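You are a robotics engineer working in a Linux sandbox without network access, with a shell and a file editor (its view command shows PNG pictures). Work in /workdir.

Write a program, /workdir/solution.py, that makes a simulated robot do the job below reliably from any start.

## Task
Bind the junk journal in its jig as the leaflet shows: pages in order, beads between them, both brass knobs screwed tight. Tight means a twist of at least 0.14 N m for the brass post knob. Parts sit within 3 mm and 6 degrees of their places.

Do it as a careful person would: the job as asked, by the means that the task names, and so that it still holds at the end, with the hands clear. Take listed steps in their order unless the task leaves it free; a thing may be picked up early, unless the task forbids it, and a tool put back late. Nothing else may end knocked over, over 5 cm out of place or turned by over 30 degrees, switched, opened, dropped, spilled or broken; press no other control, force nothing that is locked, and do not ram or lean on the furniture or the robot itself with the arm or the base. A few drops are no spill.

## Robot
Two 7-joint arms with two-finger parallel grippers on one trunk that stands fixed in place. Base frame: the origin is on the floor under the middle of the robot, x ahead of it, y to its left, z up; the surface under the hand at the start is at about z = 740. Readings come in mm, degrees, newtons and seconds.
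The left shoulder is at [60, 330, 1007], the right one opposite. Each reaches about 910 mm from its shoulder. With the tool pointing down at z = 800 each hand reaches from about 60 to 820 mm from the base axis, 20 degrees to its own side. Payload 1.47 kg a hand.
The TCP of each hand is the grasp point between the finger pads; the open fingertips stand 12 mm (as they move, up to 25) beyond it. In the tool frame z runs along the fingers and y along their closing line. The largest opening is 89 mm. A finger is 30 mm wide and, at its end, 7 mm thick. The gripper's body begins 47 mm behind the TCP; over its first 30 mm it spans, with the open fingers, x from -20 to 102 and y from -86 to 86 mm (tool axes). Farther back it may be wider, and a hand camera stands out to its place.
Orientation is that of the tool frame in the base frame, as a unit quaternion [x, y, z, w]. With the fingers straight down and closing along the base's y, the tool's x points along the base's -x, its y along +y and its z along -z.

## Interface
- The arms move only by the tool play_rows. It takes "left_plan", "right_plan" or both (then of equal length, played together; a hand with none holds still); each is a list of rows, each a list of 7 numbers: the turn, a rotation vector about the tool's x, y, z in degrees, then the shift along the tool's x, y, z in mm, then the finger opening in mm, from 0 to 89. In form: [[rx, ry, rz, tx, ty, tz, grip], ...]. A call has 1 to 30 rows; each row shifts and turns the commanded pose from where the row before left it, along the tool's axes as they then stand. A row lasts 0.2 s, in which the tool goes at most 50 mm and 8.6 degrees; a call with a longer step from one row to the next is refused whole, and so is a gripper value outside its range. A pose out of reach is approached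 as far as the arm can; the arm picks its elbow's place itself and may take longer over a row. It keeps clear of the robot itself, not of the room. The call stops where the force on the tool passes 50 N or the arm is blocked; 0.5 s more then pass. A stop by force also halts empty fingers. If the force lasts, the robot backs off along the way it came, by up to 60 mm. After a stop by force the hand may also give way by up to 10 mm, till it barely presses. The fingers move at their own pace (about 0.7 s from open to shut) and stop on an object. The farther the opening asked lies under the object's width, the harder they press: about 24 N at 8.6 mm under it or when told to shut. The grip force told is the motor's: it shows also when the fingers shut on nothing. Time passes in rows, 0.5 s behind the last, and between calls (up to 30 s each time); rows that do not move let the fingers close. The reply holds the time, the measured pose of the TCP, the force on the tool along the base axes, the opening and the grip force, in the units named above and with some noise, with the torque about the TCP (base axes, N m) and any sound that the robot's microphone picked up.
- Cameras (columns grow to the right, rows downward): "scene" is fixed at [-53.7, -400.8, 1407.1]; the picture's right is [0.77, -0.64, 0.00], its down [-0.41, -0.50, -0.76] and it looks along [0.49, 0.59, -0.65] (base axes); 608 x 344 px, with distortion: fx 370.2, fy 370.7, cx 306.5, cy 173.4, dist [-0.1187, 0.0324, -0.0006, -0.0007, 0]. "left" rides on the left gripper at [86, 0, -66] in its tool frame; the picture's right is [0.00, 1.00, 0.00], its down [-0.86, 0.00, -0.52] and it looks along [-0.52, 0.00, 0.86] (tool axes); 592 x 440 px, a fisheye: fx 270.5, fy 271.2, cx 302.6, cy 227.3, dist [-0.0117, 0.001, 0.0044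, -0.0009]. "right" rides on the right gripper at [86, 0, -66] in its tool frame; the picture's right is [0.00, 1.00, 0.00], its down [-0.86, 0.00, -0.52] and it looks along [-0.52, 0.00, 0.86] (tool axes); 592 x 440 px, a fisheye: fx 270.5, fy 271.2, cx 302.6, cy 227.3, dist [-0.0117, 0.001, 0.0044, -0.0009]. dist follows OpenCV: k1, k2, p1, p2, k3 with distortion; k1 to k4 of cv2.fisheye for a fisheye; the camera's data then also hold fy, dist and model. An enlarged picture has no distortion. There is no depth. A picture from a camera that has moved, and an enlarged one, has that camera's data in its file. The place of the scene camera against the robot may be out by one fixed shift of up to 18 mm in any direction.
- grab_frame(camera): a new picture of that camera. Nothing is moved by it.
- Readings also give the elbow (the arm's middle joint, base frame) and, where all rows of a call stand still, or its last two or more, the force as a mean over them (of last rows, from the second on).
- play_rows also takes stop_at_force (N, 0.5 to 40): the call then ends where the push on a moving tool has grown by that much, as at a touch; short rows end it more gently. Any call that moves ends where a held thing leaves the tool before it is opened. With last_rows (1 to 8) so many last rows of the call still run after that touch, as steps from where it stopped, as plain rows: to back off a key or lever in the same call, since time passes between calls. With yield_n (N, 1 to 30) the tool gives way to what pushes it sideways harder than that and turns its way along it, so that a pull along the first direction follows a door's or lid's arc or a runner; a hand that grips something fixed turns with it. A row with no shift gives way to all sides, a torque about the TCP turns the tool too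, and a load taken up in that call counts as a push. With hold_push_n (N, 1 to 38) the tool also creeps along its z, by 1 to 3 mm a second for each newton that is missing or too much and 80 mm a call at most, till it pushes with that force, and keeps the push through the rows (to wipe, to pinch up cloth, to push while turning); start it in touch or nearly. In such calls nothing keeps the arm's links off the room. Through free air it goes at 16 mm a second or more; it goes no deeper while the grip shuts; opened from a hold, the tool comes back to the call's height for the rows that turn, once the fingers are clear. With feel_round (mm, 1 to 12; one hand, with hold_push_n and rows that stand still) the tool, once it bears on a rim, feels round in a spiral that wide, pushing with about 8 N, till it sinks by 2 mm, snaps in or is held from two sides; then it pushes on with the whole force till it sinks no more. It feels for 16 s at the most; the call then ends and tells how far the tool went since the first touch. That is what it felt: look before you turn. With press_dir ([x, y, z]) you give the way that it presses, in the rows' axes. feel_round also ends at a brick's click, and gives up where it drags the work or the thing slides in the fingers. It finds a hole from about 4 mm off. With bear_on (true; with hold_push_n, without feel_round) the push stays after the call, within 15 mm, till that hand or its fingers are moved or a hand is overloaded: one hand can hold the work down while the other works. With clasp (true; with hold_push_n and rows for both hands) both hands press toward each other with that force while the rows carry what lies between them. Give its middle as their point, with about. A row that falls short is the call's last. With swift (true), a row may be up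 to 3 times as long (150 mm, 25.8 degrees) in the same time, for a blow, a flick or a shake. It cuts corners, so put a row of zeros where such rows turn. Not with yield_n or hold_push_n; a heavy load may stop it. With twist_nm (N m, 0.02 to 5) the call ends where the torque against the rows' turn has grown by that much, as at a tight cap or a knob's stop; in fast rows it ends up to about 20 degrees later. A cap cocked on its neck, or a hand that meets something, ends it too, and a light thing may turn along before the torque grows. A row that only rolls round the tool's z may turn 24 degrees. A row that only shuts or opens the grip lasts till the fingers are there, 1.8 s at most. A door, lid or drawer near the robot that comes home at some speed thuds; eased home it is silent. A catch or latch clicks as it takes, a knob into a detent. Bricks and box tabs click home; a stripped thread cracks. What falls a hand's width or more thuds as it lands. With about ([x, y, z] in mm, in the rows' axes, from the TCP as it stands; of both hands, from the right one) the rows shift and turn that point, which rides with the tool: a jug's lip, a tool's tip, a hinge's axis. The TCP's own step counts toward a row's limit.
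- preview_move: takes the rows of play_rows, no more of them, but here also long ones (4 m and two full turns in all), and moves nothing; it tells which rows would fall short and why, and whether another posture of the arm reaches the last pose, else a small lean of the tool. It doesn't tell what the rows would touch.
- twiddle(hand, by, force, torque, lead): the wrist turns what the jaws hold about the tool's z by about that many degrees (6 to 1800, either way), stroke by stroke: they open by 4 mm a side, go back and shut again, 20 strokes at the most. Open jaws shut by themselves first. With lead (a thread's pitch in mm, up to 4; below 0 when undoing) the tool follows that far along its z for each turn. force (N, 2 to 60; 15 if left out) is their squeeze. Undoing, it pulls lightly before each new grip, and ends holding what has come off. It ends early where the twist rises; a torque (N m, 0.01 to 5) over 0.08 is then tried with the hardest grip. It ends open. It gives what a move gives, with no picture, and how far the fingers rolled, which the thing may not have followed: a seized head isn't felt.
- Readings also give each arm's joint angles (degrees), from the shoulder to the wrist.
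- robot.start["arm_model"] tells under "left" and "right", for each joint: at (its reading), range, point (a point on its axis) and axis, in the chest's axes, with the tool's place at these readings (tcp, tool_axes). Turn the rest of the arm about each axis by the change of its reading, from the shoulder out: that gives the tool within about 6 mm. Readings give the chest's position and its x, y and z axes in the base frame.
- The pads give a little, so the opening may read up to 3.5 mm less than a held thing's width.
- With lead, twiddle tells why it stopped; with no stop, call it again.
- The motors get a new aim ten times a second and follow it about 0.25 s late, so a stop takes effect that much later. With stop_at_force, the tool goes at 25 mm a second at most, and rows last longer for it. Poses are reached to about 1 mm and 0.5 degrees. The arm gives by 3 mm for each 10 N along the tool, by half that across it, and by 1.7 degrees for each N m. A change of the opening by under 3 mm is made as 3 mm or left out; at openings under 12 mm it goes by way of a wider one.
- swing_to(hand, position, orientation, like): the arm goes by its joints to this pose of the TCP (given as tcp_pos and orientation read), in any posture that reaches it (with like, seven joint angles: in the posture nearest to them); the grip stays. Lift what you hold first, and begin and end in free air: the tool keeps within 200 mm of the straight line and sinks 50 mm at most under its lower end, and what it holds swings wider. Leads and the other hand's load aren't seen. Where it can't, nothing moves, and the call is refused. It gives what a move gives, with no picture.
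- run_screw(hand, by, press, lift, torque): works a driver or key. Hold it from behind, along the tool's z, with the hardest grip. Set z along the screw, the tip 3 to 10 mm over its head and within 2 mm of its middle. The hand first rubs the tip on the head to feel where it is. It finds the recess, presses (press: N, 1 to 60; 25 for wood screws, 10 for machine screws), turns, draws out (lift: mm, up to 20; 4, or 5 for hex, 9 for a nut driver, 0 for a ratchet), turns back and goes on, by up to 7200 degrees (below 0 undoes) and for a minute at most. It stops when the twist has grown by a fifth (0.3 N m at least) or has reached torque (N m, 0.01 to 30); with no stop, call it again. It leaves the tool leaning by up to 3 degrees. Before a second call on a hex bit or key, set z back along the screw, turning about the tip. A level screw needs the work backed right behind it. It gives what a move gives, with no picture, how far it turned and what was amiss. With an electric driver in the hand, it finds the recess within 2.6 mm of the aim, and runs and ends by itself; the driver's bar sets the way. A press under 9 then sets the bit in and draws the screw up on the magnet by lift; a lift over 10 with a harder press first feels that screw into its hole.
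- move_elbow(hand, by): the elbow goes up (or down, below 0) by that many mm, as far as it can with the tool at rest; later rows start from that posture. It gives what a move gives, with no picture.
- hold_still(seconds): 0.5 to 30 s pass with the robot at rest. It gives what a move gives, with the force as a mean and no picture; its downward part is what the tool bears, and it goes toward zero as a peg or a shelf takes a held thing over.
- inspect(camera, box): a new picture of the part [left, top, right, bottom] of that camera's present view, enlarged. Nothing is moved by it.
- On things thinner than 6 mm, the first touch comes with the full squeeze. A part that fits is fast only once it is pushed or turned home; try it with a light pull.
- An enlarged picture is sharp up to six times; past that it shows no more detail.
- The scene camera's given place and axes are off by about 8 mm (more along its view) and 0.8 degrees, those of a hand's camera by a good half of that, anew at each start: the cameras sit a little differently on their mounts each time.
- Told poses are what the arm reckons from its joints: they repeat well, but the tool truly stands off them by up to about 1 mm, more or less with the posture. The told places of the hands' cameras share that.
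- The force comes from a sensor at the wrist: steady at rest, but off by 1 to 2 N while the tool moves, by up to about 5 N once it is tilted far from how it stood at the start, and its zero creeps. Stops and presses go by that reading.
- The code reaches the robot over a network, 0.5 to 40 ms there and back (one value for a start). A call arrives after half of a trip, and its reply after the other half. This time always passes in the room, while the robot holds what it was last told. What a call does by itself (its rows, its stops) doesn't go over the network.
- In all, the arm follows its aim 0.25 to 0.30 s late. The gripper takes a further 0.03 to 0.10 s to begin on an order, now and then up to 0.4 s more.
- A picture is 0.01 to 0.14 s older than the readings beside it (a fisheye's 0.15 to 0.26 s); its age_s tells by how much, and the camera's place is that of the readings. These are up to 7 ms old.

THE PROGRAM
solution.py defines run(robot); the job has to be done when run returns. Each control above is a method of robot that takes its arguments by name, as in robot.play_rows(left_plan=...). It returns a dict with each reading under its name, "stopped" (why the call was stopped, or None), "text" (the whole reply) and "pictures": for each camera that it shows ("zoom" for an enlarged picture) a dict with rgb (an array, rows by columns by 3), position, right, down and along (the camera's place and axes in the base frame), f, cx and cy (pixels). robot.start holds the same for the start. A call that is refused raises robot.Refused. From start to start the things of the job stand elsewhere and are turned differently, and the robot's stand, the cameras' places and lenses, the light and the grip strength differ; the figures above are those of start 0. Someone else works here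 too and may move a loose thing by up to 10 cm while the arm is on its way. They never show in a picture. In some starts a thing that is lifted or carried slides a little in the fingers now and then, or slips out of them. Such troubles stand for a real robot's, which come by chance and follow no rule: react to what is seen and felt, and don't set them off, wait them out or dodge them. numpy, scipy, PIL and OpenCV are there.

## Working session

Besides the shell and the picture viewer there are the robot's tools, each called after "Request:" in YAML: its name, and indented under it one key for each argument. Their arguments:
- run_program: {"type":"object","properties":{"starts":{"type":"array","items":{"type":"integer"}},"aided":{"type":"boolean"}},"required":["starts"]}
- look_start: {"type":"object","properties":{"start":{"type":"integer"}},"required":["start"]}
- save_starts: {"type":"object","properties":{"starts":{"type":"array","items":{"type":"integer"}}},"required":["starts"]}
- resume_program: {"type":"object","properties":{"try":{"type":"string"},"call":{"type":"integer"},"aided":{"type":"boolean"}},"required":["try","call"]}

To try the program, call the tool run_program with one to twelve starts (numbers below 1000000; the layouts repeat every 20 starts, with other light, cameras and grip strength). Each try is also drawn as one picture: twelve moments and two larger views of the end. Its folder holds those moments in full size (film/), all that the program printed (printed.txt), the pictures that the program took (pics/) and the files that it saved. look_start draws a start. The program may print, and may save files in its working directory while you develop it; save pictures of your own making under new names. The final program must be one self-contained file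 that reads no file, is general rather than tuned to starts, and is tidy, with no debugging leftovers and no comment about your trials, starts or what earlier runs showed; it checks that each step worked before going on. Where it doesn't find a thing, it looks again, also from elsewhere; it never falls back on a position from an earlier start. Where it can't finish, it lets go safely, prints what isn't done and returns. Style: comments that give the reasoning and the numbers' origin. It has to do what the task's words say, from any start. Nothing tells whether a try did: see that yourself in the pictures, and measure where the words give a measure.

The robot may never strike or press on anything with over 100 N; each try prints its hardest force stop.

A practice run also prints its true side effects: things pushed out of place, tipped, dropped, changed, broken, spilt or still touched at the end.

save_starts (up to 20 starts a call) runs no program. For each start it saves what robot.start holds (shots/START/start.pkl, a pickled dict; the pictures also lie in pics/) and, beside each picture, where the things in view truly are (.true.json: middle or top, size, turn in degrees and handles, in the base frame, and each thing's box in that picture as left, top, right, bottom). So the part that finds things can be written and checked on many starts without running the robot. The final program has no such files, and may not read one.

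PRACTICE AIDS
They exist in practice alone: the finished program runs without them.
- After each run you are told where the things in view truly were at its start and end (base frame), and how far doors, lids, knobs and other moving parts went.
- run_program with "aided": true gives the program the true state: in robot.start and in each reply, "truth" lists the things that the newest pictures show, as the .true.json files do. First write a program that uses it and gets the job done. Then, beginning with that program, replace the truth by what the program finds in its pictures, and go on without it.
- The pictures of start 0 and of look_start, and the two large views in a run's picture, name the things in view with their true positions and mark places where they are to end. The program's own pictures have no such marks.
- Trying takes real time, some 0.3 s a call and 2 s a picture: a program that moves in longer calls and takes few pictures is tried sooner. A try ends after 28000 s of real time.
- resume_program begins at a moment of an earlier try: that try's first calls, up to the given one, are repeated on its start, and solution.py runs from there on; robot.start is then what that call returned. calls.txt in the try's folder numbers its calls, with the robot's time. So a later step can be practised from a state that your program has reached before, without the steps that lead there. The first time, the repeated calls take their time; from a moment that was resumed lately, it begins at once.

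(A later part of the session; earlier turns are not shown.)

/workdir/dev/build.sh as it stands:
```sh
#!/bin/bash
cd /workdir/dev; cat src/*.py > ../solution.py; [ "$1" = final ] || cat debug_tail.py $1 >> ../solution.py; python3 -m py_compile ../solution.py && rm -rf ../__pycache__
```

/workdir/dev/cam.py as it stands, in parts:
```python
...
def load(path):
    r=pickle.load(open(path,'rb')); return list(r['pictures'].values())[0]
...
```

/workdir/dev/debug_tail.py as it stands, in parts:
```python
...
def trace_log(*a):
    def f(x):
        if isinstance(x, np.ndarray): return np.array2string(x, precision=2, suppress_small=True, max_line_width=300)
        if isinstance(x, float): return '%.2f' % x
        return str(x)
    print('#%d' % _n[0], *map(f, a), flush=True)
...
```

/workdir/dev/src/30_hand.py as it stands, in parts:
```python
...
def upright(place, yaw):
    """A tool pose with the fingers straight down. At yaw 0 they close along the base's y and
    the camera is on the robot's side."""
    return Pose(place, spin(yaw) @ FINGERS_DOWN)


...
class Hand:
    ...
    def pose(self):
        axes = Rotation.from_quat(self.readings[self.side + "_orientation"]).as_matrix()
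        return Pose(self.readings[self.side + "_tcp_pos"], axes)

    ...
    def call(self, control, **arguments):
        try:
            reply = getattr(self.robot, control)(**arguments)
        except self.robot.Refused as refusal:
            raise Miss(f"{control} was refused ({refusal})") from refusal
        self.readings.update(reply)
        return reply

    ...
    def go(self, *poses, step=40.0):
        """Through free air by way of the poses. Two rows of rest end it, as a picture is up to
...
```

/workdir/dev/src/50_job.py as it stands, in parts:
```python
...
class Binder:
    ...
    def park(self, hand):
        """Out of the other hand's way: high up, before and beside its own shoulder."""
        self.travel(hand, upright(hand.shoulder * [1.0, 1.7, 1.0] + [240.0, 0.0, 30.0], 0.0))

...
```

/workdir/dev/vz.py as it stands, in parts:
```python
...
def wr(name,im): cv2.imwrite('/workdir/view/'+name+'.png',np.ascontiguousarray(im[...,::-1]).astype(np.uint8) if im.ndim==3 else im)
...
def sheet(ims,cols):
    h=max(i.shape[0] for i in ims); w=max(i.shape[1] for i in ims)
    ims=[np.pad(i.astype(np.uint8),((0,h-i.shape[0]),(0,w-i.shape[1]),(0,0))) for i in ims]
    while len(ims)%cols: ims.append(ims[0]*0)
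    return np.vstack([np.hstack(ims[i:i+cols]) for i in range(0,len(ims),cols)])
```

Request:
run_program:
  starts: [0,4]

```text
start 0: the program ran to its end; ended at 1178 s after 624 calls; force stops 0; side effects: none; picture: runs/041_start0/film.png
truly, at the start (base frame, mm): spacer bead middle [272.0, 62.0, 750.0], turned -90.0 degrees; spacer bead middle [275.0, 23.0, 750.0], turned 11.0 degrees; cream journal page middle [428.0, 418.0, 751.0], turned -90.0 degrees; spacer bead middle [271.0, -42.0, 750.0], turned -90.0 degrees; spacer bead middle [271.0, -94.0, 750.0], turned -90.0 degrees; pink journal page middle [301.0, 568.0, 751.0], turned -90.0 degrees; spacer bead middle [284.0, -161.0, 750.0], turned 76.0 degrees; spacer bead middle [324.0, 61.0, 750.0], turned -90.0 degrees; blue journal page middle [429.0, 568.0, 751.0], turned -90.0 degrees; spacer bead middle [340.0, 3.0, 750.0], turned 151.0 degrees; spacer bead middle [323.0, -43.0, 750.0], turned -90.0 degrees; brown journal page middle [300.0, 418.0, 751.0], turned -90.0 degrees; spacer bead middle [323.0, -95.0, 750.0], turned -90.0 degrees; spacer bead middle [322.0, -147.0, 750.0], turned -90.0 degrees; front cover middle [436.0, 6.0, 753.0], turned -90.0 degrees; brass post knob middle [406.0, -119.0, 752.0], turned 90.0 degrees
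truly, at the end (base frame, mm): cream journal page middle [430.0, 225.0, 772.0], turned -92.0 degrees; pink journal page middle [430.0, 226.0, 784.0], turned -92.0 degrees; blue journal page middle [430.0, 226.0, 795.0], turned -92.0 degrees; brown journal page middle [430.0, 226.0, 806.0], turned -93.0 degrees; front cover middle [428.0, 226.0, 818.0], turned -93.0 degrees; brass post knob middle [462.0, 277.0, 821.0], turned -20.0 degrees; brass post knob middle [402.0, 279.0, 821.0], turned -10.0 degrees; back cover middle [430.0, 226.0, 788.0], turned -92.0 degrees; binding jig middle [429.0, 226.0, 749.0], turned -92.0 degrees; journal leaflet middle [680.0, 176.0, 873.0], turned -78.0 degrees; journal bead board middle [376.0, -54.0, 744.0], turned -90.0 degrees; green t-shirt middle [576.0, -362.0, 772.0], its own corners (two of the hem, then the upper outer ends) [[581.0, -441.0, 741.0], [572.0, -369.0, 741.0], [674.0, -312.0, 741.0], [499.0, -417.0, 741.0]], the middle of its top edge [598.0, -278.0, 745.0], 20% lying open

#519 seated True [-0.36  0.34  0.71] [0.3, -0.2, 1.3]
#525   measure knob [0.31 0.13 2.42 0.   0.   0.  ] [0.91 0.86]
#528 stroke 4.92 False 80.00 [-0.1, -0.4, 1.3] [0.03, 0.03, 0.01] -106.00
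#533   measure knob [0.57 0.63 1.88 0.   0.   0.  ] [0.91 0.89]
#536 stroke 4.38 False 79.90 [-0.3, -0.5, 0.9] [0.1, 0.05, 0.0] -106.10
#541   measure knob [0.95 0.56 1.07 0.   0.   0.  ] [0.91 0.94]
#544 stroke 3.57 False 79.69 [-0.2, -0.2, 0.7] [0.09, 0.05, 0.0] -106.60
#549   measure knob [0.72 0.62 0.53 0.   0.   0.  ] [0.95 0.97]
#552 stroke 3.03 False 79.48 [-1.3, 0.1, 1.5] [0.05, -0.09, -0.02] -106.90
#557   measure knob [ 0.29  0.71 -0.11  0.    0.    0.  ] [0.94 0.89]
#560 stroke 2.39 False 79.26 [1.1, 0.4, 1.0] [0.03, 0.06, -0.01] -107.00
#565   measure knob [ 0.32  0.17 -0.55  0.    0.    0.  ] [0.94 0.94]
#568 stroke 1.95 False 79.34 [-0.2, -0.1, 1.0] [0.04, 0.02, 0.02] -107.30
#573   measure knob [ 0.58  0.74 -1.4   0.    0.    0.  ] [0.94 0.94]
#576 STOP stopped in row 16 (left hand): the torque grew by the amount asked; the commanded pose is now the measured one
#576 stroke 1.10 True 155.37 [0.2, -0.5, 0.9] [0.03, 0.06, -0.06] -37.50
done: knob 2
#577 t 1090.50 [98.8, -44.2, -87.2, 136.6, -53.6, 60.1, -37.5]
#582   measure knob [ 0.45  1.24 -1.77  0.    0.    0.  ] [0.92 0.94]
#585 STOP stopped in row 16 (left hand): the torque grew by the amount asked; the commanded pose is now the measured one
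#585 twist 0.20 -0.00 True 43.99 [0.2, -1.0, 0.8] [0.09, 0.04, -0.09]
#587 pressed [-0.04 -0.05 12.3 ] [-0.2, -0.2, 3.9]
#595   measure knob [ 0.26 -1.58 -1.64  0.    0.    0.  ] [1. 1.]
#598 STOP stopped in row 20 (left hand): the torque grew by the amount asked; the commanded pose is now the measured one
#598 twist 0.20 -0.01 True 56.03 [0.4, -0.4, 0.9] [0.09, 0.09, -0.1]
#600 pressed [-0.3   0.02 12.3 ] [0.0, 0.0, 3.9]
#608   measure knob [-0.26  1.54 -1.98  0.    0.    0.  ] [0.95 0.94]
#611 STOP stopped in row 7 (left hand): the torque grew by the amount asked; the commanded pose is now the measured one
#611 twist 0.20 0.01 True 18.53 [0.7, -0.1, 1.1] [0.04, 0.1, -0.1]
#617   measure knob [ 0.11 -1.74 -1.8   0.    0.    0.  ] [1.   0.89]
#620 STOP stopped in row 9 (left hand): the torque grew by the amount asked; the commanded pose is now the measured one
#620 twist 0.20 0.02 True 24.94 [0.2, -0.5, 0.9] [0.09, 0.06, -0.1]
done: tightening the knobs
#621 t 1171.20 [97.1, -27.4, -88.6, 138.5, -37.7, 48.7, -8.5]
The journal is bound and both knobs are tight.

start 4: the program ran to its end; ended at 581 s after 331 calls; force stops 0; side effects: none; picture: runs/041_start4/film.png
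truly, at the start (base frame, mm): spacer bead middle [370.0, -90.0, 750.0], turned -90.0 degrees; spacer bead middle [370.0, -142.0, 750.0], turned -90.0 degrees; cream journal page middle [532.0, 304.0, 751.0], turned -88.0 degrees; spacer bead middle [370.0, -194.0, 750.0], turned -90.0 degrees; spacer bead middle [388.0, -238.0, 750.0], turned -65.0 degrees; pink journal page middle [400.0, 450.0, 751.0], turned -88.0 degrees; spacer bead middle [370.0, -298.0, 750.0], turned -90.0 degrees; spacer bead middle [422.0, -90.0, 750.0], turned -90.0 degrees; blue journal page middle [528.0, 454.0, 751.0], turned -88.0 degrees; spacer bead middle [422.0, -142.0, 750.0], turned -90.0 degrees; spacer bead middle [422.0, -194.0, 750.0], turned -90.0 degrees; brown journal page middle [404.0, 300.0, 751.0], turned -88.0 degrees; spacer bead middle [422.0, -246.0, 750.0], turned -90.0 degrees; spacer bead middle [422.0, -298.0, 750.0], turned -90.0 degrees; front cover middle [535.0, -145.0, 753.0], turned -90.0 degrees; brass post knob middle [505.0, -270.0, 752.0], turned 90.0 degrees
truly, at the end (base frame, mm): spacer bead middle [555.0, 121.0, 773.0], turned -94.0 degrees; cream journal page middle [525.0, 69.0, 772.0], turned -90.0 degrees; spacer bead middle [370.0, -194.0, 750.0], turned -90.0 degrees; spacer bead middle [388.0, -238.0, 750.0], turned -65.0 degrees; pink journal page middle [525.0, 70.0, 783.0], turned -90.0 degrees; spacer bead middle [370.0, -298.0, 750.0], turned -90.0 degrees; blue journal page middle [528.0, 454.0, 751.0], turned -88.0 degrees; spacer bead middle [495.0, 121.0, 773.0], turned -91.0 degrees; spacer bead middle [422.0, -194.0, 750.0], turned -90.0 degrees; brown journal page middle [404.0, 300.0, 751.0], turned -88.0 degrees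; spacer bead middle [422.0, -246.0, 750.0], turned -90.0 degrees; spacer bead middle [422.0, -298.0, 750.0], turned -90.0 degrees; front cover middle [535.0, -145.0, 753.0], turned -90.0 degrees; brass post knob middle [505.0, -270.0, 752.0], turned 90.0 degrees; brass post knob middle [565.0, -270.0, 752.0], turned 90.0 degrees; back cover middle [525.0, 70.0, 788.0], turned -90.0 degrees
 0.58 0.4  0.73]
#228 lower -14.00 False [  0.19  -0.52 -13.55] [0.0, 0.0, -0.3]
#229 lower -40.50 False [ -0.11   0.18 -40.65] [0.3, 0.5, -0.3]
#230 seated True [ 0.29  0.38 -0.55] [0.3, 0.3, 0.2]
#234   measure pink page [ 0.02  0.27 -0.09  0.28  0.04  0.14] [1.   1.   0.91 1.  ]
#234   tint [0.34 0.07 0.58 0.37 0.72]
done: the pink page
#234 t 414.80 [163.7, -34.1, -121.3, 102.9, -33.0, 62.4, 144.3]
bead 1 under the blue page: the left hand did not get to [ 381. -142.  930.]
#243   measure bead [-0.78 -0.34 -5.31  0.    0.    0.  ] [0.75 0.   0.08 0.  ]
#246   measure bead [ 0.65 -0.08 -7.52  0.    0.    0.  ] [0.8  0.05 0.04 0.11]
#249   measure bead [ 0.05  1.2  -5.98  0.    0.    0.  ] [0.8  0.03 0.   0.  ]
#252   posts [-0.24 -0.25  0.    0.    0.    0.04] [0.88 0.88 0.91 1.  ]
bead 1 under the blue page: the left hand did not get to [ 381. -142.  930.]
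#261   measure bead [-0.48  0.07 -5.64  0.    0.    0.  ] [0.72 0.05 0.08 0.11]
#264   measure bead [ 1.21 -0.47 -4.94  0.    0.    0.  ] [0.82 0.03 0.   0.05]
#267   measure bead [-0.    1.66 -5.31  0.    0.    0.  ] [0.8  0.05 0.   0.  ]
#270   posts [ 0.14  0.14  0.    0.    0.   -0.14] [0.88 0.58 0.91 1.  ]
bead 1 under the blue page: the left hand did not get to [ 381. -142.  930.]
#279   measure bead [-1.05 -0.82 -3.71  0.    0.    0.  ] [0.75 0.07 0.   0.05]
#282   measure bead [ 0.89 -0.99 -4.28  0.    0.    0.  ] [0.75 0.03 0.   0.11]
#285   measure bead [-0.12  0.85 -7.03  0.    0.    0.  ] [0.8  0.07 0.08 0.05]
#288   posts [ 0.34 -0.11  0.    0.    0.    0.05] [0.78 0.88 0.91 1.  ]
bead 1 under the blue page: the left hand did not get to [ 381. -142.  930.]
#297   measure bead [-1.15 -0.32 -5.34  0.    0.    0.  ] [0.78 0.   0.04 0.  ]
#300   measure bead [ 0.41 -0.3  -6.44  0.    0.    0.  ] [0.78 0.05 0.   0.  ]
#303   measure bead [-0.45  1.27 -6.77  0.    0.    0.  ] [0.75 0.   0.   0.  ]
#306   posts [-0.1   0.02  0.    0.    0.   -0.02] [0.75 0.88 0.88 1.  ]
bead 1 under the blue page: the left hand did not get to [ 381. -142.  930.]
#315   measure bead [-0.31  0.14 -7.65  0.    0.    0.  ] [0.72 0.03 0.04 0.  ]
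#318   measure bead [ 0.9  -0.91 -3.53  0.    0.    0.  ] [0.82 0.05 0.   0.  ]
#321   measure bead [-0.27  1.17 -7.37  0.    0.    0.  ] [0.8  0.03 0.04 0.06]
#324   posts [-0.25  0.02  0.    0.    0.    0.08] [0.78 0.92 0.88 1.  ]
bead 1 under the blue page: the left hand did not get to [ 381. -142.  930.]
Not done: bead 1 under the blue page, and all that comes after it.
```

```bash
cd /workdir; grep -E "^#[0-9]+ t |STOP|AGAIN|SOUND|^[a-z].*:" runs/041_start0/printed.txt | grep -v "^done" | cut -c1-200; echo ======; grep -E "^#[0-9]+ t |STOP|AGAIN|SOUND|calib|mount" runs/041_start4/printed.txt | cut -c1-200
```

```text
#2 t 17.00 [66.6, -16.0, -36.2, 114.8, -9.5, 78.5, -146.6]
#35 t 71.80 [-7.4, 7.7, -20.3, 139.2, 3.9, 33.9, 59.2]
#41 t 84.10 [31.9, -7.3, -20.7, 139.6, -3.2, 47.2, -146.3]
#66 t 122.00 [29.7, -12.0, -22.7, 146.1, -6.4, 44.8, -147.8]
#89 t 157.20 [24.2, 0.7, -18.3, 133.3, 0.5, 46.2, -154.5]
#118 t 206.20 [21.9, -6.6, -0.2, 140.9, -0.2, 45.8, 112.2]
#142 t 246.80 [41.1, -14.1, -33.4, 144.4, -11.1, 48.0, -144.0]
#165 t 281.60 [33.1, -0.8, -26.9, 132.7, -0.6, 48.1, -153.3]
#192 t 330.10 [34.0, -8.0, -12.1, 140.2, -2.6, 47.6, 113.8]
#216 t 371.50 [37.4, -15.0, -29.7, 143.6, -9.8, 49.9, -145.4]
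#241 t 410.70 [34.7, -1.9, -28.5, 131.9, -1.1, 49.9, -153.2]
#268 t 458.40 [23.7, -8.9, -2.0, 139.2, -0.6, 49.7, 112.3]
#292 t 499.80 [37.8, -15.9, -30.1, 142.2, -9.8, 52.4, -145.4]
#317 t 538.90 [30.3, -2.5, -24.1, 130.5, -1.1, 52.1, -153.1]
#343 t 584.40 [31.2, -10.6, -9.3, 138.9, -2.5, 51.5, 112.8]
#370 t 631.30 [34.3, -16.8, -26.5, 141.4, -8.8, 54.1, -146.2]
#392 t 666.20 [29.7, -3.8, -23.3, 130.0, -1.9, 53.7, -152.4]
#420 t 720.40 [45.8, -11.8, -23.4, 136.9, -5.9, 54.2, 116.1]
#499 STOP stopped in row 15 (left hand): the torque grew by the amount asked; the commanded pose is now the measured one
#500 t 911.10 [71.9, -26.4, -64.4, 151.2, -33.8, 46.3, -31.1]
#576 STOP stopped in row 16 (left hand): the torque grew by the amount asked; the commanded pose is now the measured one
#577 t 1090.50 [98.8, -44.2, -87.2, 136.6, -53.6, 60.1, -37.5]
#585 STOP stopped in row 16 (left hand): the torque grew by the amount asked; the commanded pose is now the measured one
#598 STOP stopped in row 20 (left hand): the torque grew by the amount asked; the commanded pose is now the measured one
#611 STOP stopped in row 7 (left hand): the torque grew by the amount asked; the commanded pose is now the measured one
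#620 STOP stopped in row 9 (left hand): the torque grew by the amount asked; the commanded pose is now the measured one
#621 t 1171.20 [97.1, -27.4, -88.6, 138.5, -37.7, 48.7, -8.5]
======
#1 t 7.60 [24.3, 5.6, 13.8, 90.1, -1.3, 84.5, -141.9]
calibrating the camera: no loose cream page is to be seen
#73 calib cream page [0.21 0.32 0.13 0.15 0.23 0.16 0.27 0.17]
#76 mount 747.40 True [ 91.33  -5.17 -74.22] [ 4.9  -5.57 -7.8   0.31 -0.3  -0.03]
done: calibrating the camera
#76 t 145.40 [41.1, 19.4, -33.5, 126.0, 17.1, 38.9, 85.5]
#82 t 157.60 [29.4, 18.4, -4.9, 107.8, 2.0, 54.0, -136.6]
#105 t 192.60 [28.0, 13.6, -5.5, 116.6, 1.8, 50.0, -138.6]
#128 t 227.90 [23.5, 23.3, -3.8, 102.7, 2.1, 54.1, -141.2]
#157 t 285.30 [63.7, 25.0, -35.4, 105.1, 17.1, 55.5, 110.2]
#181 t 326.70 [26.3, 12.8, -4.0, 115.7, 1.6, 51.9, -138.4]
#206 t 365.20 [22.8, 21.9, -2.6, 102.7, 1.2, 55.2, -139.9]
#234 t 414.80 [163.7, -34.1, -121.3, 102.9, -33.0, 62.4, 144.3]
```

View /workdir/runs/041_start0/film.png

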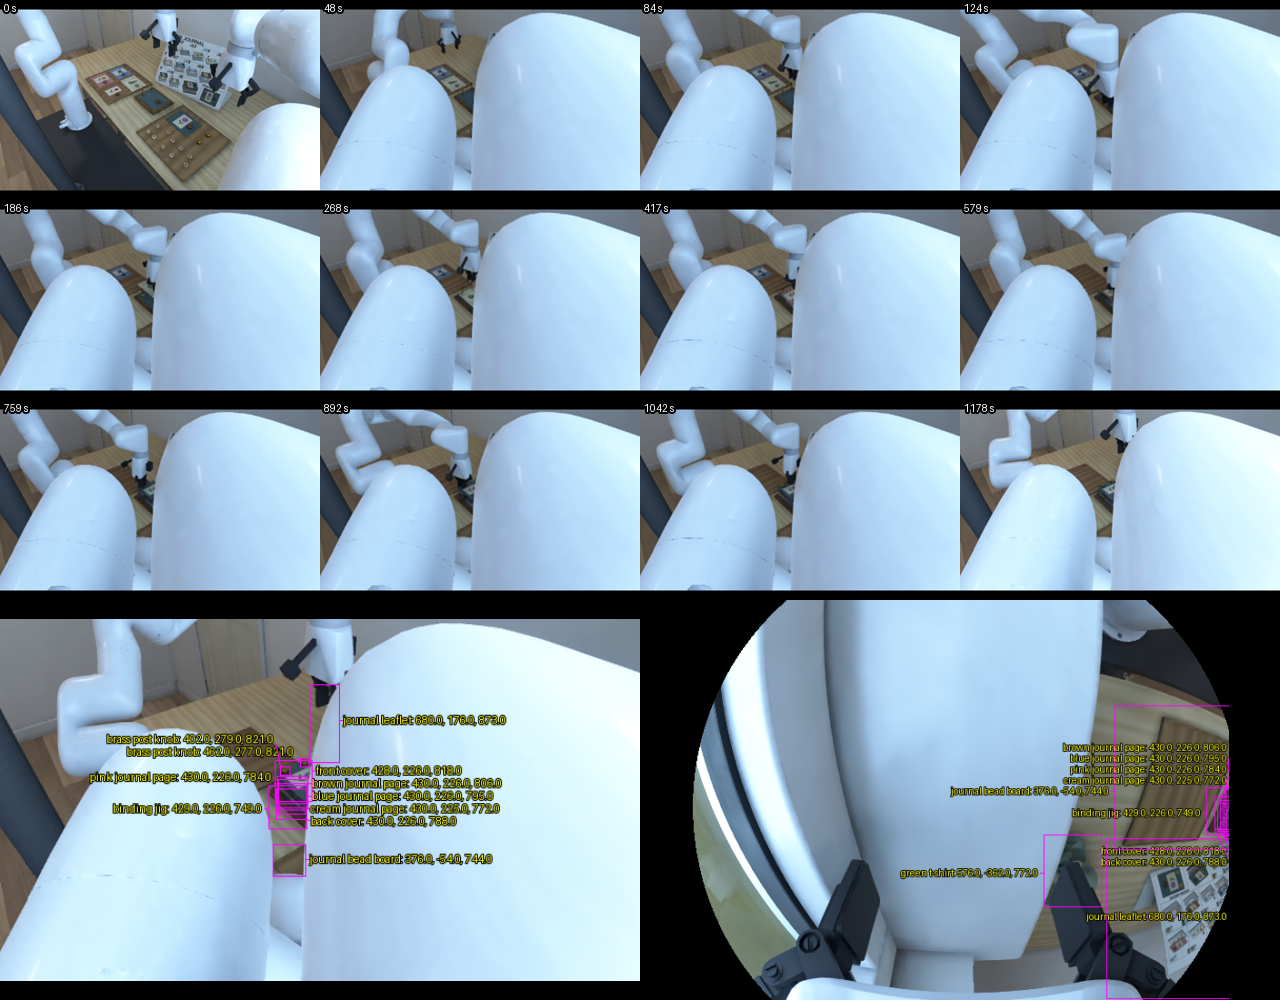

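```bash
cd /workdir; head -40 runs/041_start4/printed.txt | cut -c1-200; sed -n '205,240p' runs/041_start4/calls.txt | tr '\n' ';'; python3 - <<'E'
import pickle,numpy as np
d=pickle.load(open('/workdir/shots/4/start.pkl','rb'))
for h in ('left','right'):
    print(h,{k:v for k,v in d['arm_model'][h].items()})
for i in range(20):
    d=pickle.load(open(f'/workdir/shots/{i}/start.pkl','rb')); print(i,d['left_joint angles'],d['left_elbow'],d['right_joint angles'])
E
```

```text
done: parking the right hand
#1 t 7.60 [24.3, 5.6, 13.8, 90.1, -1.3, 84.5, -141.9]
#3   guess cream page 0.89 [531.1 362.4 748. ] -0.00
#5   measure cream page [-3.11 -2.57  2.85 -0.52  3.01  1.1 ] [0.83 0.39 0.28 0.19]
#7   guess cream page 0.84 [529. 365. 748.] -0.00
#9   measure cream page [-4.58 -1.47  1.37  0.29  0.44  1.52] [0.98 0.46 0.18 0.34]
#11   guess cream page 0.87 [532. 358. 748.] -0.00
#13   measure cream page [-1.18  1.75 -3.88 -0.16 -0.21  1.26] [1.   0.44 0.36 0.25]
#16   guess cream page 0.54 [399. 506. 748.] -0.00
#19   guess cream page 0.45 [333.  -1. 748.] 180.00
#22   guess cream page 0.58 [526. 519. 748.] -0.00
#25   guess cream page 0.49 [392.31  84.88 748.  ] 6.00
#28   guess cream page 0.49 [396. 516. 748.] -0.00
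#31   guess cream page 0.44 [333. -20. 748.] 180.00
#33   guess cream page 0.37 [ 451. -462.  748.] 180.00
#35   guess cream page 0.42 [ 336. -361.  748.] -0.00
calibrating the camera: no loose cream page is to be seen
#39   guess cream page 0.89 [531.1 362.4 748. ] -0.00
#41   measure cream page [-2.6  -2.39  2.66 -0.66  3.38  1.04] [0.83 0.4  0.24 0.12]
#43   guess cream page 0.84 [529. 365. 748.] -0.00
#45   measure cream page [-4.62 -1.67  1.3   0.07  0.51  1.48] [0.98 0.43 0.18 0.38]
#47   guess cream page 0.89 [529. 358. 748.] -0.00
#49   measure cream page [ 2.5   2.87 -5.81 -0.86 -1.18  0.55] [0.93 0.67 0.56 0.31]
#49   tint [0.04 0.32 0.43 0.44 0.58]
#52   measure cream page [-7.77 -1.25 -3.26  0.4   1.57  1.08] [1. 1. 1. 1.]
#52   tint [0.04 0.33 0.44 0.44 0.58]
#55   measure cream page [ 0.03 -0.23 -0.84 -0.34  0.5  -0.18] [1. 1. 1. 1.]
#55   tint [0.04 0.33 0.45 0.45 0.59]
#58   measure cream page [-0.31 -0.01  0.86 -0.3   0.35  0.03] [1. 1. 1. 1.]
#58   tint [0.04 0.33 0.44 0.44 0.58]
#61   measure cream page [ 0.35  0.34  0.85 -0.21  0.38  0.16] [1. 1. 1. 1.]
#61   tint [0.04 0.32 0.43 0.44 0.58]
#64   measure cream page [ 0.06 -7.51 -0.62 -0.34 -0.03 -0.09] [1. 1. 1. 1.]
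#64   tint [0.04 0.32 0.43 0.44 0.58]
#67   measure cream page [ 6.38 -4.24 -0.2  -0.07 -0.31  0.11] [1. 1. 1. 1.]
#67   tint [0.03 0.33 0.44 0.44 0.58]
#70   measure cream page [ 6.8   3.9   1.05  0.42 -0.17 -0.19] [1. 1. 1. 1.]
#70   tint [0.04 0.32 0.43 0.45 0.58]
#73   measure cream page [-0.09  0.06 -0.73  0.38 -0.25  0.18] [1. 1. 1. 1.]
#73   tint [0.04 0.33 0.44 0.44 0.58]
205 365.2 s hold_still;206 365.2 s inspect;207 371.8 s play_rows;208 373.2 s play_rows;209 374.7 s hold_still;210 374.7 s inspect;211 377.9 s play_rows;212 378.0 s grab_frame;213 379.9 s hold_still;214 379.9 s inspect;215 383.2 s play_rows;216 384.7 s hold_still;217 384.7 s inspect;218 386.0 s play_rows;219 388.2 s play_rows;220 390.4 s play_rows;221 392.2 s play_rows;222 396.8 s play_rows;223 397.9 s play_rows;224 399.4 s hold_still;225 399.4 s inspect;226 400.7 s play_rows;227 401.9 s play_rows;228 406.5 s play_rows;229 408.4 s play_rows;230 410.6 s play_rows;231 411.7 s play_rows;232 413.3 s play_rows;233 414.8 s hold_still;234 414.8 s inspect;235 421.5 s play_rows;236 422.3 s play_rows;237 423.0 s play_rows;238 423.8 s play_rows;239 425.0 s play_rows;240 426.1 s play_rows;left {'at': [24.27, 5.63, 13.79, 90.12, -1.34, 84.49, -141.88], 'range': [[-175.0, 175.0], [-116.0, 118.0], [-175.0, 175.0], [-3.0, 181.0], [-175.0, 175.0], [-95.0, 178.0], [-175.0, 175.0]], 'point': [[60.0, 330.0, 0.0], [60.0, 330.0, 0.0], [86.2, 318.2, 291.6], [127.3, 285.9, 286.6], [402.6, 72.3, 330.3], [402.6, 72.3, 330.3], [462.2, 25.4, 233.2]], 'axis': [[0.0, 0.0, -1.0], [0.411, 0.9116, 0.0], [-0.0895, 0.0403, -0.9952], [0.6154, 0.7879, -0.0234], [-0.783, 0.6144, 0.0974], [0.6173, 0.7867, -0.0001], [0.0011, -0.0007, 1.0]], 'slides': [False, False, False, False, False, False, False], 'tcp': [462.1, 25.5, 83.4], 'tool_axes':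 [[-1.0, 0.0, 0.0011], [0.0, 1.0, 0.0007], [-0.0011, 0.0007, -1.0]]}
right {'at': [-63.41, -27.18, 34.0, 121.08, 14.95, 82.27, 145.49], 'range': [[-175.0, 175.0], [-116.0, 118.0], [-175.0, 175.0], [-3.0, 181.0], [-175.0, 175.0], [-95.0, 178.0], [-175.0, 175.0]], 'point': [[60.0, -330.0, 0.0], [60.0, -330.0, 0.0], [0.1, -210.3, 260.6], [43.7, -231.8, 280.5], [343.0, -413.3, 308.5], [343.0, -413.3, 308.5], [405.6, -456.3, 211.5]], 'axis': [[0.0, 0.0, 1.0], [0.8942, 0.4476, 0.0], [-0.2045, 0.4085, 0.8895], [0.5187, 0.8159, -0.2554], [0.8165, -0.5613, -0.1348], [0.5665, 0.8241, 0.0002], [-0.0001, 0.0003, -1.0]], 'slides': [False, False, False, False, False, False, False], 'tcp': [405.6, -456.3, 61.7], 'tool_axes': [[-1.0, 0.0, 0.0001], [0.0, 1.0, 0.0003], [-0.0001, 0.0003, -1.0]]}
0 [66.6, -16.0, -36.2, 114.7, -9.5, 78.5, -146.6] [72.0, 379.1, 1300.0] [82.2, -25.1, -49.7, 121.4, -19.5, 76.3, -139.8]
1 [101.7, -31.6, -72.8, 116.4, -31.0, 76.2, -140.0] [137.1, 456.9, 1264.8] [82.4, -24.8, -50.7, 123.7, -19.8, 73.5, -139.7]
2 [39.7, -10.4, -12.9, 122.9, -2.4, 67.2, -152.0] [66.0, 340.9, 1304.0] [69.1, -16.8, -51.3, 119.9, -13.8, 71.3, -156.5]
3 [60.7, -21.4, -21.5, 115.5, -7.8, 84.5, -138.7] [46.9, 392.9, 1298.1] [67.8, -36.5, -49.9, 129.7, -27.7, 77.3, -149.3]
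4 [24.3, 5.6, 13.8, 90.1, -1.3, 84.5, -141.9] [127.0, 286.2, 1294.1] [-63.4, -27.2, 34.0, 121.1, 15.0, 82.3, 145.5]
5 [37.8, 11.7, 4.1, 82.6, -0.9, 85.7, -138.3] [145.0, 259.1, 1283.0] [-72.9, -20.7, 41.8, 120.3, 14.1, 75.9, 143.5]
6 [37.1, -6.9, 4.4, 104.2, 0.5, 82.7, -138.6] [70.9, 316.9, 1303.9] [66.4, -38.8, -54.6, 126.2, -31.2, 80.4, -155.4]
7 [39.6, -10.8, -13.1, 123.9, -2.6, 66.6, -152.2] [64.0, 341.8, 1304.1] [80.1, -32.8, -47.3, 122.9, -23.9, 81.5, -138.4]
8 [24.0, 3.1, 11.7, 108.3, -0.7, 68.6, -144.1] [117.1, 292.9, 1297.1] [61.3, -43.0, -44.3, 128.6, -28.6, 85.8, -152.0]
9 [26.6, 9.2, 14.3, 85.5, -2.3, 85.6, -139.0] [140.9, 275.0, 1288.0] [73.6, -51.5, -38.3, 123.7, -29.5, 99.6, -138.0]
10 [32.6, -9.5, 7.1, 111.9, 1.2, 77.5, -140.6] [59.0, 323.1, 1305.0] [83.7, -52.2, -52.5, 127.9, -38.8, 90.2, -135.0]
11 [23.7, 4.9, 13.6, 104.7, -1.2, 70.6, -142.3] [124.1, 288.1, 1295.0] [-54.2, -38.4, 36.7, 129.8, 22.0, 83.2, 153.4]
12 [38.9, -16.5, -14.0, 115.4, -3.9, 80.7, -153.9] [41.0, 360.8, 1302.0] [94.8, -44.0, -56.0, 113.3, -35.3, 94.2, -135.0]
13 [13.6, 1.7, 13.9, 111.1, -0.5, 67.1, -152.2] [115.1, 303.9, 1298.0] [77.2, -36.3, -43.7, 120.9, -24.2, 87.3, -139.3]
14 [61.3, -25.1, -22.9, 120.5, -9.6, 82.9, -138.5] [39.2, 410.0, 1292.8] [81.8, -26.8, -49.6, 123.0, -20.8, 76.1, -139.4]
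15 [50.0, -16.0, -11.5, 112.4, -3.2, 83.3, -140.7] [48.0, 361.1, 1303.0] [83.5, -27.6, -49.6, 119.5, -21.0, 79.9, -138.7]
16 [28.3, -2.1, 3.3, 114.5, 0.1, 67.5, -148.4] [94.9, 307.8, 1302.0] [67.3, -39.3, -50.3, 130.4, -29.8, 78.9, -149.5]
17 [90.3, -29.0, -66.5, 120.5, -27.6, 73.9, -145.0] [109.1, 453.0, 1272.9] [83.0, -21.9, -49.6, 117.9, -17.0, 77.3, -140.7]
18 [26.5, 5.9, 12.1, 95.0, -1.3, 79.2, -141.3] [127.9, 284.1, 1293.0] [-60.3, -41.4, 30.9, 124.5, 19.9, 92.4, 144.7]
19 [39.8, -11.5, -13.1, 121.7, -2.8, 69.5, -152.2] [61.1, 344.8, 1304.0] [96.6, -43.1, -58.0, 115.4, -35.4, 90.8, -133.4]
```

```bash
cd /workdir/dev; cat > x_a.py <<'E'

def run(robot):
    b = Binder(robot); h = b.left
    b.park(b.right)
    def J(tag): trace_log('%-10s' % tag, h.readings['left_joint angles'], h.readings['left_elbow'], h.pose.p, h.readings['t'])
    def quat(p): return Rotation.from_matrix(p.R).as_quat().tolist()
    def swing(p):
        j = h.readings['left_joint angles']
        a = p.p - h.shoulder
        like = [-math.degrees(math.atan2(a[1], a[0])), 0.0, 0.0, j[3], 0.0, 50.0, j[6]]
        r = h.call('swing_to', hand='left', position=p.p.tolist(), orientation=quat(p), like=like)
        h.aim = h.pose
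    cyc = [('beadlook', upright([381, -142, 930], 0)), ('jigbead', upright([525, 120, 930], 20)), ('posts', upright([525, 28, 930], 270)),
           ('pagelook', upright([400, 450, 930], 337)), ('pagegrip', upright([400, 410, 900], 272)), ('jigleaf', upright([525, 28, 900], 270))]
    for mode in ('none', 'elbow', 'swing'):
        print(mode)
        swing(upright([450, 100, 1000], 90)); J('reset')
        for rep in range(2):
            for tag, p in cyc:
                try:
                    h.go(p)
                except Miss as m: print(m)
                J(tag)
                if mode == 'elbow':
                    r = h.call('move_elbow', hand='left', by=60); h.aim = h.pose; J('   elbow')
                    if rep == 0 and tag == 'beadlook': print(r['text'])
                if mode == 'swing' and 'look' in tag:
                    swing(p); J('   swing')
E
./build.sh x_a.py
```

```text
(no output)
```

Request:
run_program:
  starts: [4]

```text
start 4: the program ran to its end; ended at 188 s after 66 calls; force stops 0; side effects: none; picture: runs/042_start4/film.png
truly, at the start (base frame, mm): spacer bead middle [370.0, -90.0, 750.0], turned -90.0 degrees; spacer bead middle [370.0, -142.0, 750.0], turned -90.0 degrees; cream journal page middle [532.0, 304.0, 751.0], turned -88.0 degrees; spacer bead middle [370.0, -194.0, 750.0], turned -90.0 degrees; spacer bead middle [388.0, -238.0, 750.0], turned -65.0 degrees; pink journal page middle [400.0, 450.0, 751.0], turned -88.0 degrees; spacer bead middle [370.0, -298.0, 750.0], turned -90.0 degrees; spacer bead middle [422.0, -90.0, 750.0], turned -90.0 degrees; blue journal page middle [528.0, 454.0, 751.0], turned -88.0 degrees; spacer bead middle [422.0, -142.0, 750.0], turned -90.0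 degrees; spacer bead middle [422.0, -194.0, 750.0], turned -90.0 degrees; brown journal page middle [404.0, 300.0, 751.0], turned -88.0 degrees; spacer bead middle [422.0, -246.0, 750.0], turned -90.0 degrees; spacer bead middle [422.0, -298.0, 750.0], turned -90.0 degrees; front cover middle [535.0, -145.0, 753.0], turned -90.0 degrees; brass post knob middle [505.0, -270.0, 752.0], turned 90.0 degrees
truly, at the end (base frame, mm): spacer bead middle [370.0, -90.0, 750.0], turned -90.0 degrees; spacer bead middle [370.0, -142.0, 750.0], turned -90.0 degrees; cream journal page middle [532.0, 304.0, 751.0], turned -88.0 degrees; spacer bead middle [370.0, -194.0, 750.0], turned -90.0 degrees; spacer bead middle [388.0, -238.0, 750.0], turned -65.0 degrees; pink journal page middle [400.0, 450.0, 751.0], turned -88.0 degrees; spacer bead middle [370.0, -298.0, 750.0], turned -90.0 degrees; spacer bead middle [422.0, -90.0, 750.0], turned -90.0 degrees; blue journal page middle [528.0, 454.0, 751.0], turned -88.0 degrees; spacer bead middle [422.0, -142.0, 750.0], turned -90.0 degrees; spacer bead middle [422.0, -194.0, 750.0], turned -90.0 degrees; brown journal page middle [404.0, 300.0, 751.0], turned -88.0 degrees; spacer bead middle [422.0, -246.0, 750.0], turned -90.0 degrees; spacer bead middle [422.0, -298.0, 750.0], turned -90.0 degrees; front cover middle [535.0, -145.0, 753.0], turned -90.0 degrees; brass post knob middle [505.0, -270.0, 752.0], turned 90.0 degrees
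57.5, 147.6] [2.0, 368.0, 1296.2] [399.2 450.  929.7] 116.90
#42    elbow   [-9.4, -19.0, -9.6, 142.2, -3.6, 56.6, 140.5] [13.1, 330.9, 1301.1] [399.3 450.2 929.8] 118.10
#43 pagegrip   [1.5, -18.7, -14.3, 147.0, -6.1, 51.3, 83.6] [14.9, 343.9, 1300.9] [400.8 410.1 900.2] 120.90
#44    elbow   [1.5, -18.7, -14.3, 147.0, -6.1, 51.3, 83.7] [14.9, 343.9, 1300.9] [400.7 410.2 900.2] 121.80
#45 jigleaf    [23.8, 19.9, 10.5, 103.0, -4.1, 57.7, 125.9] [192.0, 261.1, 1264.8] [523.6  27.8 899. ] 124.90
#46    elbow   [23.8, 19.9, 10.5, 103.0, -4.1, 57.7, 125.9] [192.0, 261.1, 1264.8] [523.6  27.6 898.9] 125.80
swing
#47 reset      [148.5, -87.2, -55.5, 109.1, -74.4, 121.2, -7.2] [331.0, 444.9, 1051.1] [449.7  99.3 999.8] 129.40
#48 beadlook   [88.7, 26.0, -39.9, 95.3, 18.1, 65.5, -136.0] [96.9, 165.9, 1253.0] [ 380.7 -141.4  929.8] 134.30
#49    swing   [55.7, 20.9, 0.0, 95.9, -0.1, 63.1, -124.0] [145.8, 203.0, 1262.1] [ 381.4 -141.8  930.3] 135.90
#50 jigbead    [34.8, 9.9, -11.0, 111.3, 1.8, 59.0, -137.3] [149.0, 280.9, 1287.0] [525.3 119.7 930.2] 138.40
#52 posts      [65.9, 22.0, -38.2, 99.8, 15.1, 63.3, 112.7] [150.0, 207.8, 1263.2] [525.5  27.3 929.7] 146.40
#53 pagelook   [37.6, -30.8, -52.0, 140.6, -27.3, 62.5, 160.4] [-12.1, 436.8, 1275.1] [400.5 450.  930.5] 149.80
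#54    swing   [-1.8, -19.5, -16.7, 142.1, -6.6, 56.8, 143.2] [9.1, 342.8, 1300.0] [400.1 449.6 929.8] 151.30
#55 pagegrip   [8.9, -19.6, -21.7, 147.1, -9.2, 51.6, 86.0] [11.0, 356.9, 1299.0] [399.5 409.9 899.7] 154.10
#56 jigleaf    [33.5, 19.5, -0.6, 102.9, 0.4, 57.5, 122.7] [183.1, 249.0, 1265.9] [524.9  28.4 900.5] 157.20
#58 beadlook   [20.4, 26.9, 43.1, 95.1, -19.9, 65.9, -111.4] [203.9, 238.0, 1250.9] [ 380.9 -141.9  930.8] 165.60
#59    swing   [54.3, 21.0, 1.7, 95.7, -0.5, 63.3, -123.7] [148.9, 204.0, 1262.2] [ 380.6 -142.4  930.6] 167.10
#60 jigbead    [33.0, 9.9, -9.2, 111.0, 1.8, 59.2, -137.3] [149.9, 282.1, 1286.7] [526.1 119.7 931.2] 169.70
#62 posts      [64.4, 21.8, -36.4, 99.6, 14.1, 63.5, 113.4] [152.0, 209.9, 1263.1] [525.6  28.3 929.7] 177.60
#63 pagelook   [36.0, -30.5, -50.9, 141.2, -26.5, 61.5, 159.3] [-12.8, 433.9, 1276.1] [400.3 449.9 929.9] 181.00
#64    swing   [-1.7, -19.5, -16.9, 142.2, -6.5, 56.6, 143.0] [8.9, 344.0, 1300.0] [399.9 450.4 929.4] 182.50
#65 pagegrip   [9.1, -19.5, -21.6, 146.9, -9.3, 52.0, 86.0] [12.1, 356.9, 1299.1] [399.8 409.5 900.3] 185.30
#66 jigleaf    [33.1, 19.5, 0.0, 103.0, 0.1, 57.5, 122.9] [183.0, 250.1, 1266.0] [524.3  27.4 900.6] 188.40
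```

```bash
cd /workdir; cat runs/042_start4/printed.txt | cut -c1-170 | grep -v "^right_\|^chest"
```

```text
none
#2 reset      [-40.6, -11.8, 66.5, 116.1, 11.5, 69.1, -68.9] [61.0, 268.2, 1298.1] [ 450.   100.3 1000. ] 4.00
#3 beadlook   [6.0, 38.5, 65.6, 93.7, -36.6, 72.0, -101.1] [253.0, 262.1, 1223.1] [ 381.  -142.7  929.9] 7.30
#4 jigbead    [-41.0, 28.0, 74.8, 110.1, -29.7, 65.0, -114.6] [205.9, 389.9, 1258.9] [525.2 120.  930.6] 9.90
#6 posts      [7.5, 20.3, 29.3, 99.8, -10.8, 62.9, 130.1] [200.0, 286.1, 1266.0] [525.   27.9 929.7] 17.80
#7 pagelook   [-22.4, -18.9, 2.9, 142.4, 0.9, 56.1, 136.8] [18.9, 310.0, 1300.8] [400.4 449.8 930.8] 21.20
#8 pagegrip   [-11.0, -18.1, -2.1, 147.1, -0.9, 51.1, 79.7] [19.0, 324.0, 1301.9] [399.8 409.7 899.4] 24.00
#9 jigleaf    [13.8, 20.7, 21.8, 102.9, -8.9, 58.0, 128.8] [200.0, 275.0, 1263.9] [524.3  27.9 900.9] 27.10
#11 beadlook   [4.0, 42.3, 70.3, 92.7, -40.7, 74.9, -98.9] [266.0, 266.1, 1211.9] [ 381.9 -142.7  931.7] 35.50
#12 jigbead    [-43.6, 34.0, 80.3, 109.8, -36.5, 68.1, -110.2] [220.0, 410.9, 1245.1] [524.5 120.5 930.1] 38.00
#14 posts      [5.8, 20.8, 31.4, 99.5, -11.6, 63.2, 131.3] [203.1, 288.0, 1265.0] [525.7  27.5 929.8] 46.00
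#15 pagelook   [-27.7, -19.0, 7.8, 142.4, 3.2, 56.3, 134.9] [23.0, 302.0, 1301.0] [399.3 450.3 929.9] 49.30
#16 pagegrip   [-16.0, -18.2, 2.6, 147.1, 1.1, 51.2, 78.1] [19.9, 315.9, 1302.0] [399.4 410.  899.7] 52.10
#17 jigleaf    [10.1, 21.6, 26.1, 102.9, -11.2, 57.9, 130.6] [205.1, 280.8, 1262.2] [524.9  28.  898.4] 55.30
elbow
#18 reset      [148.5, -87.1, -55.6, 108.9, -74.2, 121.4, -7.3] [331.0, 445.0, 1052.0] [449.6 100.  999.6] 59.00
#19 beadlook   [89.0, 26.1, -40.3, 95.3, 18.2, 65.0, -135.8] [96.9, 166.1, 1253.1] [ 382.1 -142.5  930.5] 64.00
#20    elbow   [81.9, 23.9, -31.4, 95.4, 13.4, 64.2, -132.7] [108.8, 176.1, 1257.0] [ 382.6 -142.6  930.7] 65.00
t: 65.0
left_tcp_pos: [382.6, -142.6, 930.7]
left_orientation: [-0.003, 1.0, -0.002, 0.003]
left_force: [0.3, 0.6, -0.4]
left_wrist_torque: [-0.09, 0.04, 0.01]
left_grip_width: 88.8
left_grasp_force: 0.1
left_joint angles: [81.9, 23.9, -31.4, 95.4, 13.4, 64.2, -132.7]
left_elbow: [108.8, 176.1, 1257.0]
left hand out of reach, approached as far as the arm can: row 1
#21 jigbead    [64.9, 13.4, -43.7, 110.8, 10.6, 60.1, -143.5] [137.0, 250.9, 1283.0] [525.6 120.  929.9] 67.60
#22    elbow   [64.9, 13.4, -43.7, 110.8, 10.6, 60.1, -143.5] [137.0, 250.9, 1283.0] [525.5 119.9 929.9] 68.50
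#24 posts      [91.3, 46.7, -79.3, 97.2, 47.1, 77.1, 93.2] [105.9, 109.1, 1201.0] [524.5  27.5 930.4] 76.40
#25    elbow   [75.8, 26.1, -50.9, 99.3, 22.1, 65.3, 108.3] [138.0, 186.0, 1256.0] [525.2  28.1 930.2] 77.70
#26 pagelook   [41.8, -34.2, -55.6, 140.6, -30.8, 64.1, 163.1] [-16.0, 456.0, 1265.8] [399.3 449.7 929.3] 81.00
#27    elbow   [-13.2, -18.7, -5.9, 142.2, -1.9, 56.6, 139.4] [15.1, 325.2, 1300.8] [399.8 449.1 929.4] 82.70
#28 pagegrip   [-2.3, -18.5, -10.8, 147.1, -4.5, 51.3, 82.3] [16.0, 338.0, 1300.9] [399.9 410.8 899.8] 85.40
#29    elbow   [-2.3, -18.5, -10.8, 147.1, -4.5, 51.3, 82.4] [16.0, 338.0, 1300.9] [399.9 410.8 900. ] 86.30
#31 jigleaf    [20.6, 20.5, 14.0, 102.3, -5.5, 58.1, 126.4] [195.9, 265.0, 1263.9] [525.6  27.8 899.2] 90.60
#32    elbow   [20.6, 20.5, 14.0, 102.3, -5.5, 58.1, 126.4] [195.9, 265.0, 1263.9] [525.6  27.8 899.2] 91.50
#34 beadlook   [9.4, 33.8, 59.1, 94.6, -30.7, 69.3, -104.8] [236.1, 255.1, 1235.1] [ 380.4 -141.8  931.3] 100.00
#35    elbow   [32.2, 23.1, 28.1, 95.7, -11.8, 64.1, -116.6] [180.0, 225.0, 1258.1] [ 380.7 -141.8  931.3] 101.30
#36 jigbead    [8.5, 10.0, 16.8, 111.4, -3.7, 59.1, -133.1] [156.7, 300.2, 1287.0] [525.1 120.3 930.1] 103.90
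#37    elbow   [8.5, 10.0, 16.9, 111.4, -3.7, 59.1, -133.1] [156.7, 300.2, 1287.0] [525.  120.1 930.1] 104.80
#39 posts      [38.8, 18.3, -6.9, 99.7, 2.9, 62.4, 121.1] [174.1, 246.0, 1268.9] [525.8  27.3 930.7] 112.70
#40    elbow   [38.8, 18.3, -6.9, 99.7, 2.9, 62.4, 121.1] [174.1, 246.0, 1268.9] [525.8  27.4 930.8] 113.60
#41 pagelook   [11.4, -21.5, -29.2, 142.0, -12.1, 57.5, 147.6] [2.0, 368.0, 1296.2] [399.2 450.  929.7] 116.90
#42    elbow   [-9.4, -19.0, -9.6, 142.2, -3.6, 56.6, 140.5] [13.1, 330.9, 1301.1] [399.3 450.2 929.8] 118.10
#43 pagegrip   [1.5, -18.7, -14.3, 147.0, -6.1, 51.3, 83.6] [14.9, 343.9, 1300.9] [400.8 410.1 900.2] 120.90
#44    elbow   [1.5, -18.7, -14.3, 147.0, -6.1, 51.3, 83.7] [14.9, 343.9, 1300.9] [400.7 410.2 900.2] 121.80
#45 jigleaf    [23.8, 19.9, 10.5, 103.0, -4.1, 57.7, 125.9] [192.0, 261.1, 1264.8] [523.6  27.8 899. ] 124.90
#46    elbow   [23.8, 19.9, 10.5, 103.0, -4.1, 57.7, 125.9] [192.0, 261.1, 1264.8] [523.6  27.6 898.9] 125.80
swing
#47 reset      [148.5, -87.2, -55.5, 109.1, -74.4, 121.2, -7.2] [331.0, 444.9, 1051.1] [449.7  99.3 999.8] 129.40
#48 beadlook   [88.7, 26.0, -39.9, 95.3, 18.1, 65.5, -136.0] [96.9, 165.9, 1253.0] [ 380.7 -141.4  929.8] 134.30
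#49    swing   [55.7, 20.9, 0.0, 95.9, -0.1, 63.1, -124.0] [145.8, 203.0, 1262.1] [ 381.4 -141.8  930.3] 135.90
#50 jigbead    [34.8, 9.9, -11.0, 111.3, 1.8, 59.0, -137.3] [149.0, 280.9, 1287.0] [525.3 119.7 930.2] 138.40
#52 posts      [65.9, 22.0, -38.2, 99.8, 15.1, 63.3, 112.7] [150.0, 207.8, 1263.2] [525.5  27.3 929.7] 146.40
#53 pagelook   [37.6, -30.8, -52.0, 140.6, -27.3, 62.5, 160.4] [-12.1, 436.8, 1275.1] [400.5 450.  930.5] 149.80
#54    swing   [-1.8, -19.5, -16.7, 142.1, -6.6, 56.8, 143.2] [9.1, 342.8, 1300.0] [400.1 449.6 929.8] 151.30
#55 pagegrip   [8.9, -19.6, -21.7, 147.1, -9.2, 51.6, 86.0] [11.0, 356.9, 1299.0] [399.5 409.9 899.7] 154.10
#56 jigleaf    [33.5, 19.5, -0.6, 102.9, 0.4, 57.5, 122.7] [183.1, 249.0, 1265.9] [524.9  28.4 900.5] 157.20
#58 beadlook   [20.4, 26.9, 43.1, 95.1, -19.9, 65.9, -111.4] [203.9, 238.0, 1250.9] [ 380.9 -141.9  930.8] 165.60
#59    swing   [54.3, 21.0, 1.7, 95.7, -0.5, 63.3, -123.7] [148.9, 204.0, 1262.2] [ 380.6 -142.4  930.6] 167.10
#60 jigbead    [33.0, 9.9, -9.2, 111.0, 1.8, 59.2, -137.3] [149.9, 282.1, 1286.7] [526.1 119.7 931.2] 169.70
#62 posts      [64.4, 21.8, -36.4, 99.6, 14.1, 63.5, 113.4] [152.0, 209.9, 1263.1] [525.6  28.3 929.7] 177.60
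#63 pagelook   [36.0, -30.5, -50.9, 141.2, -26.5, 61.5, 159.3] [-12.8, 433.9, 1276.1] [400.3 449.9 929.9] 181.00
#64    swing   [-1.7, -19.5, -16.9, 142.2, -6.5, 56.6, 143.0] [8.9, 344.0, 1300.0] [399.9 450.4 929.4] 182.50
#65 pagegrip   [9.1, -19.5, -21.6, 146.9, -9.3, 52.0, 86.0] [12.1, 356.9, 1299.1] [399.8 409.5 900.3] 185.30
#66 jigleaf    [33.1, 19.5, 0.0, 103.0, 0.1, 57.5, 122.9] [183.0, 250.1, 1266.0] [524.3  27.4 900.6] 188.40
```

```bash
cd /workdir/dev; cat > t.py <<'E'
from vz import *
ims=[cv2.resize(cv2.imread(f'/workdir/shots/{i}/pics/000_right.png')[...,::-1],None,fx=0.55,fy=0.55,interpolation=cv2.INTER_AREA) for i in range(20)]
wr('a',sheet(ims,5))
E
python3 t.py
```

```text
(no output)
```

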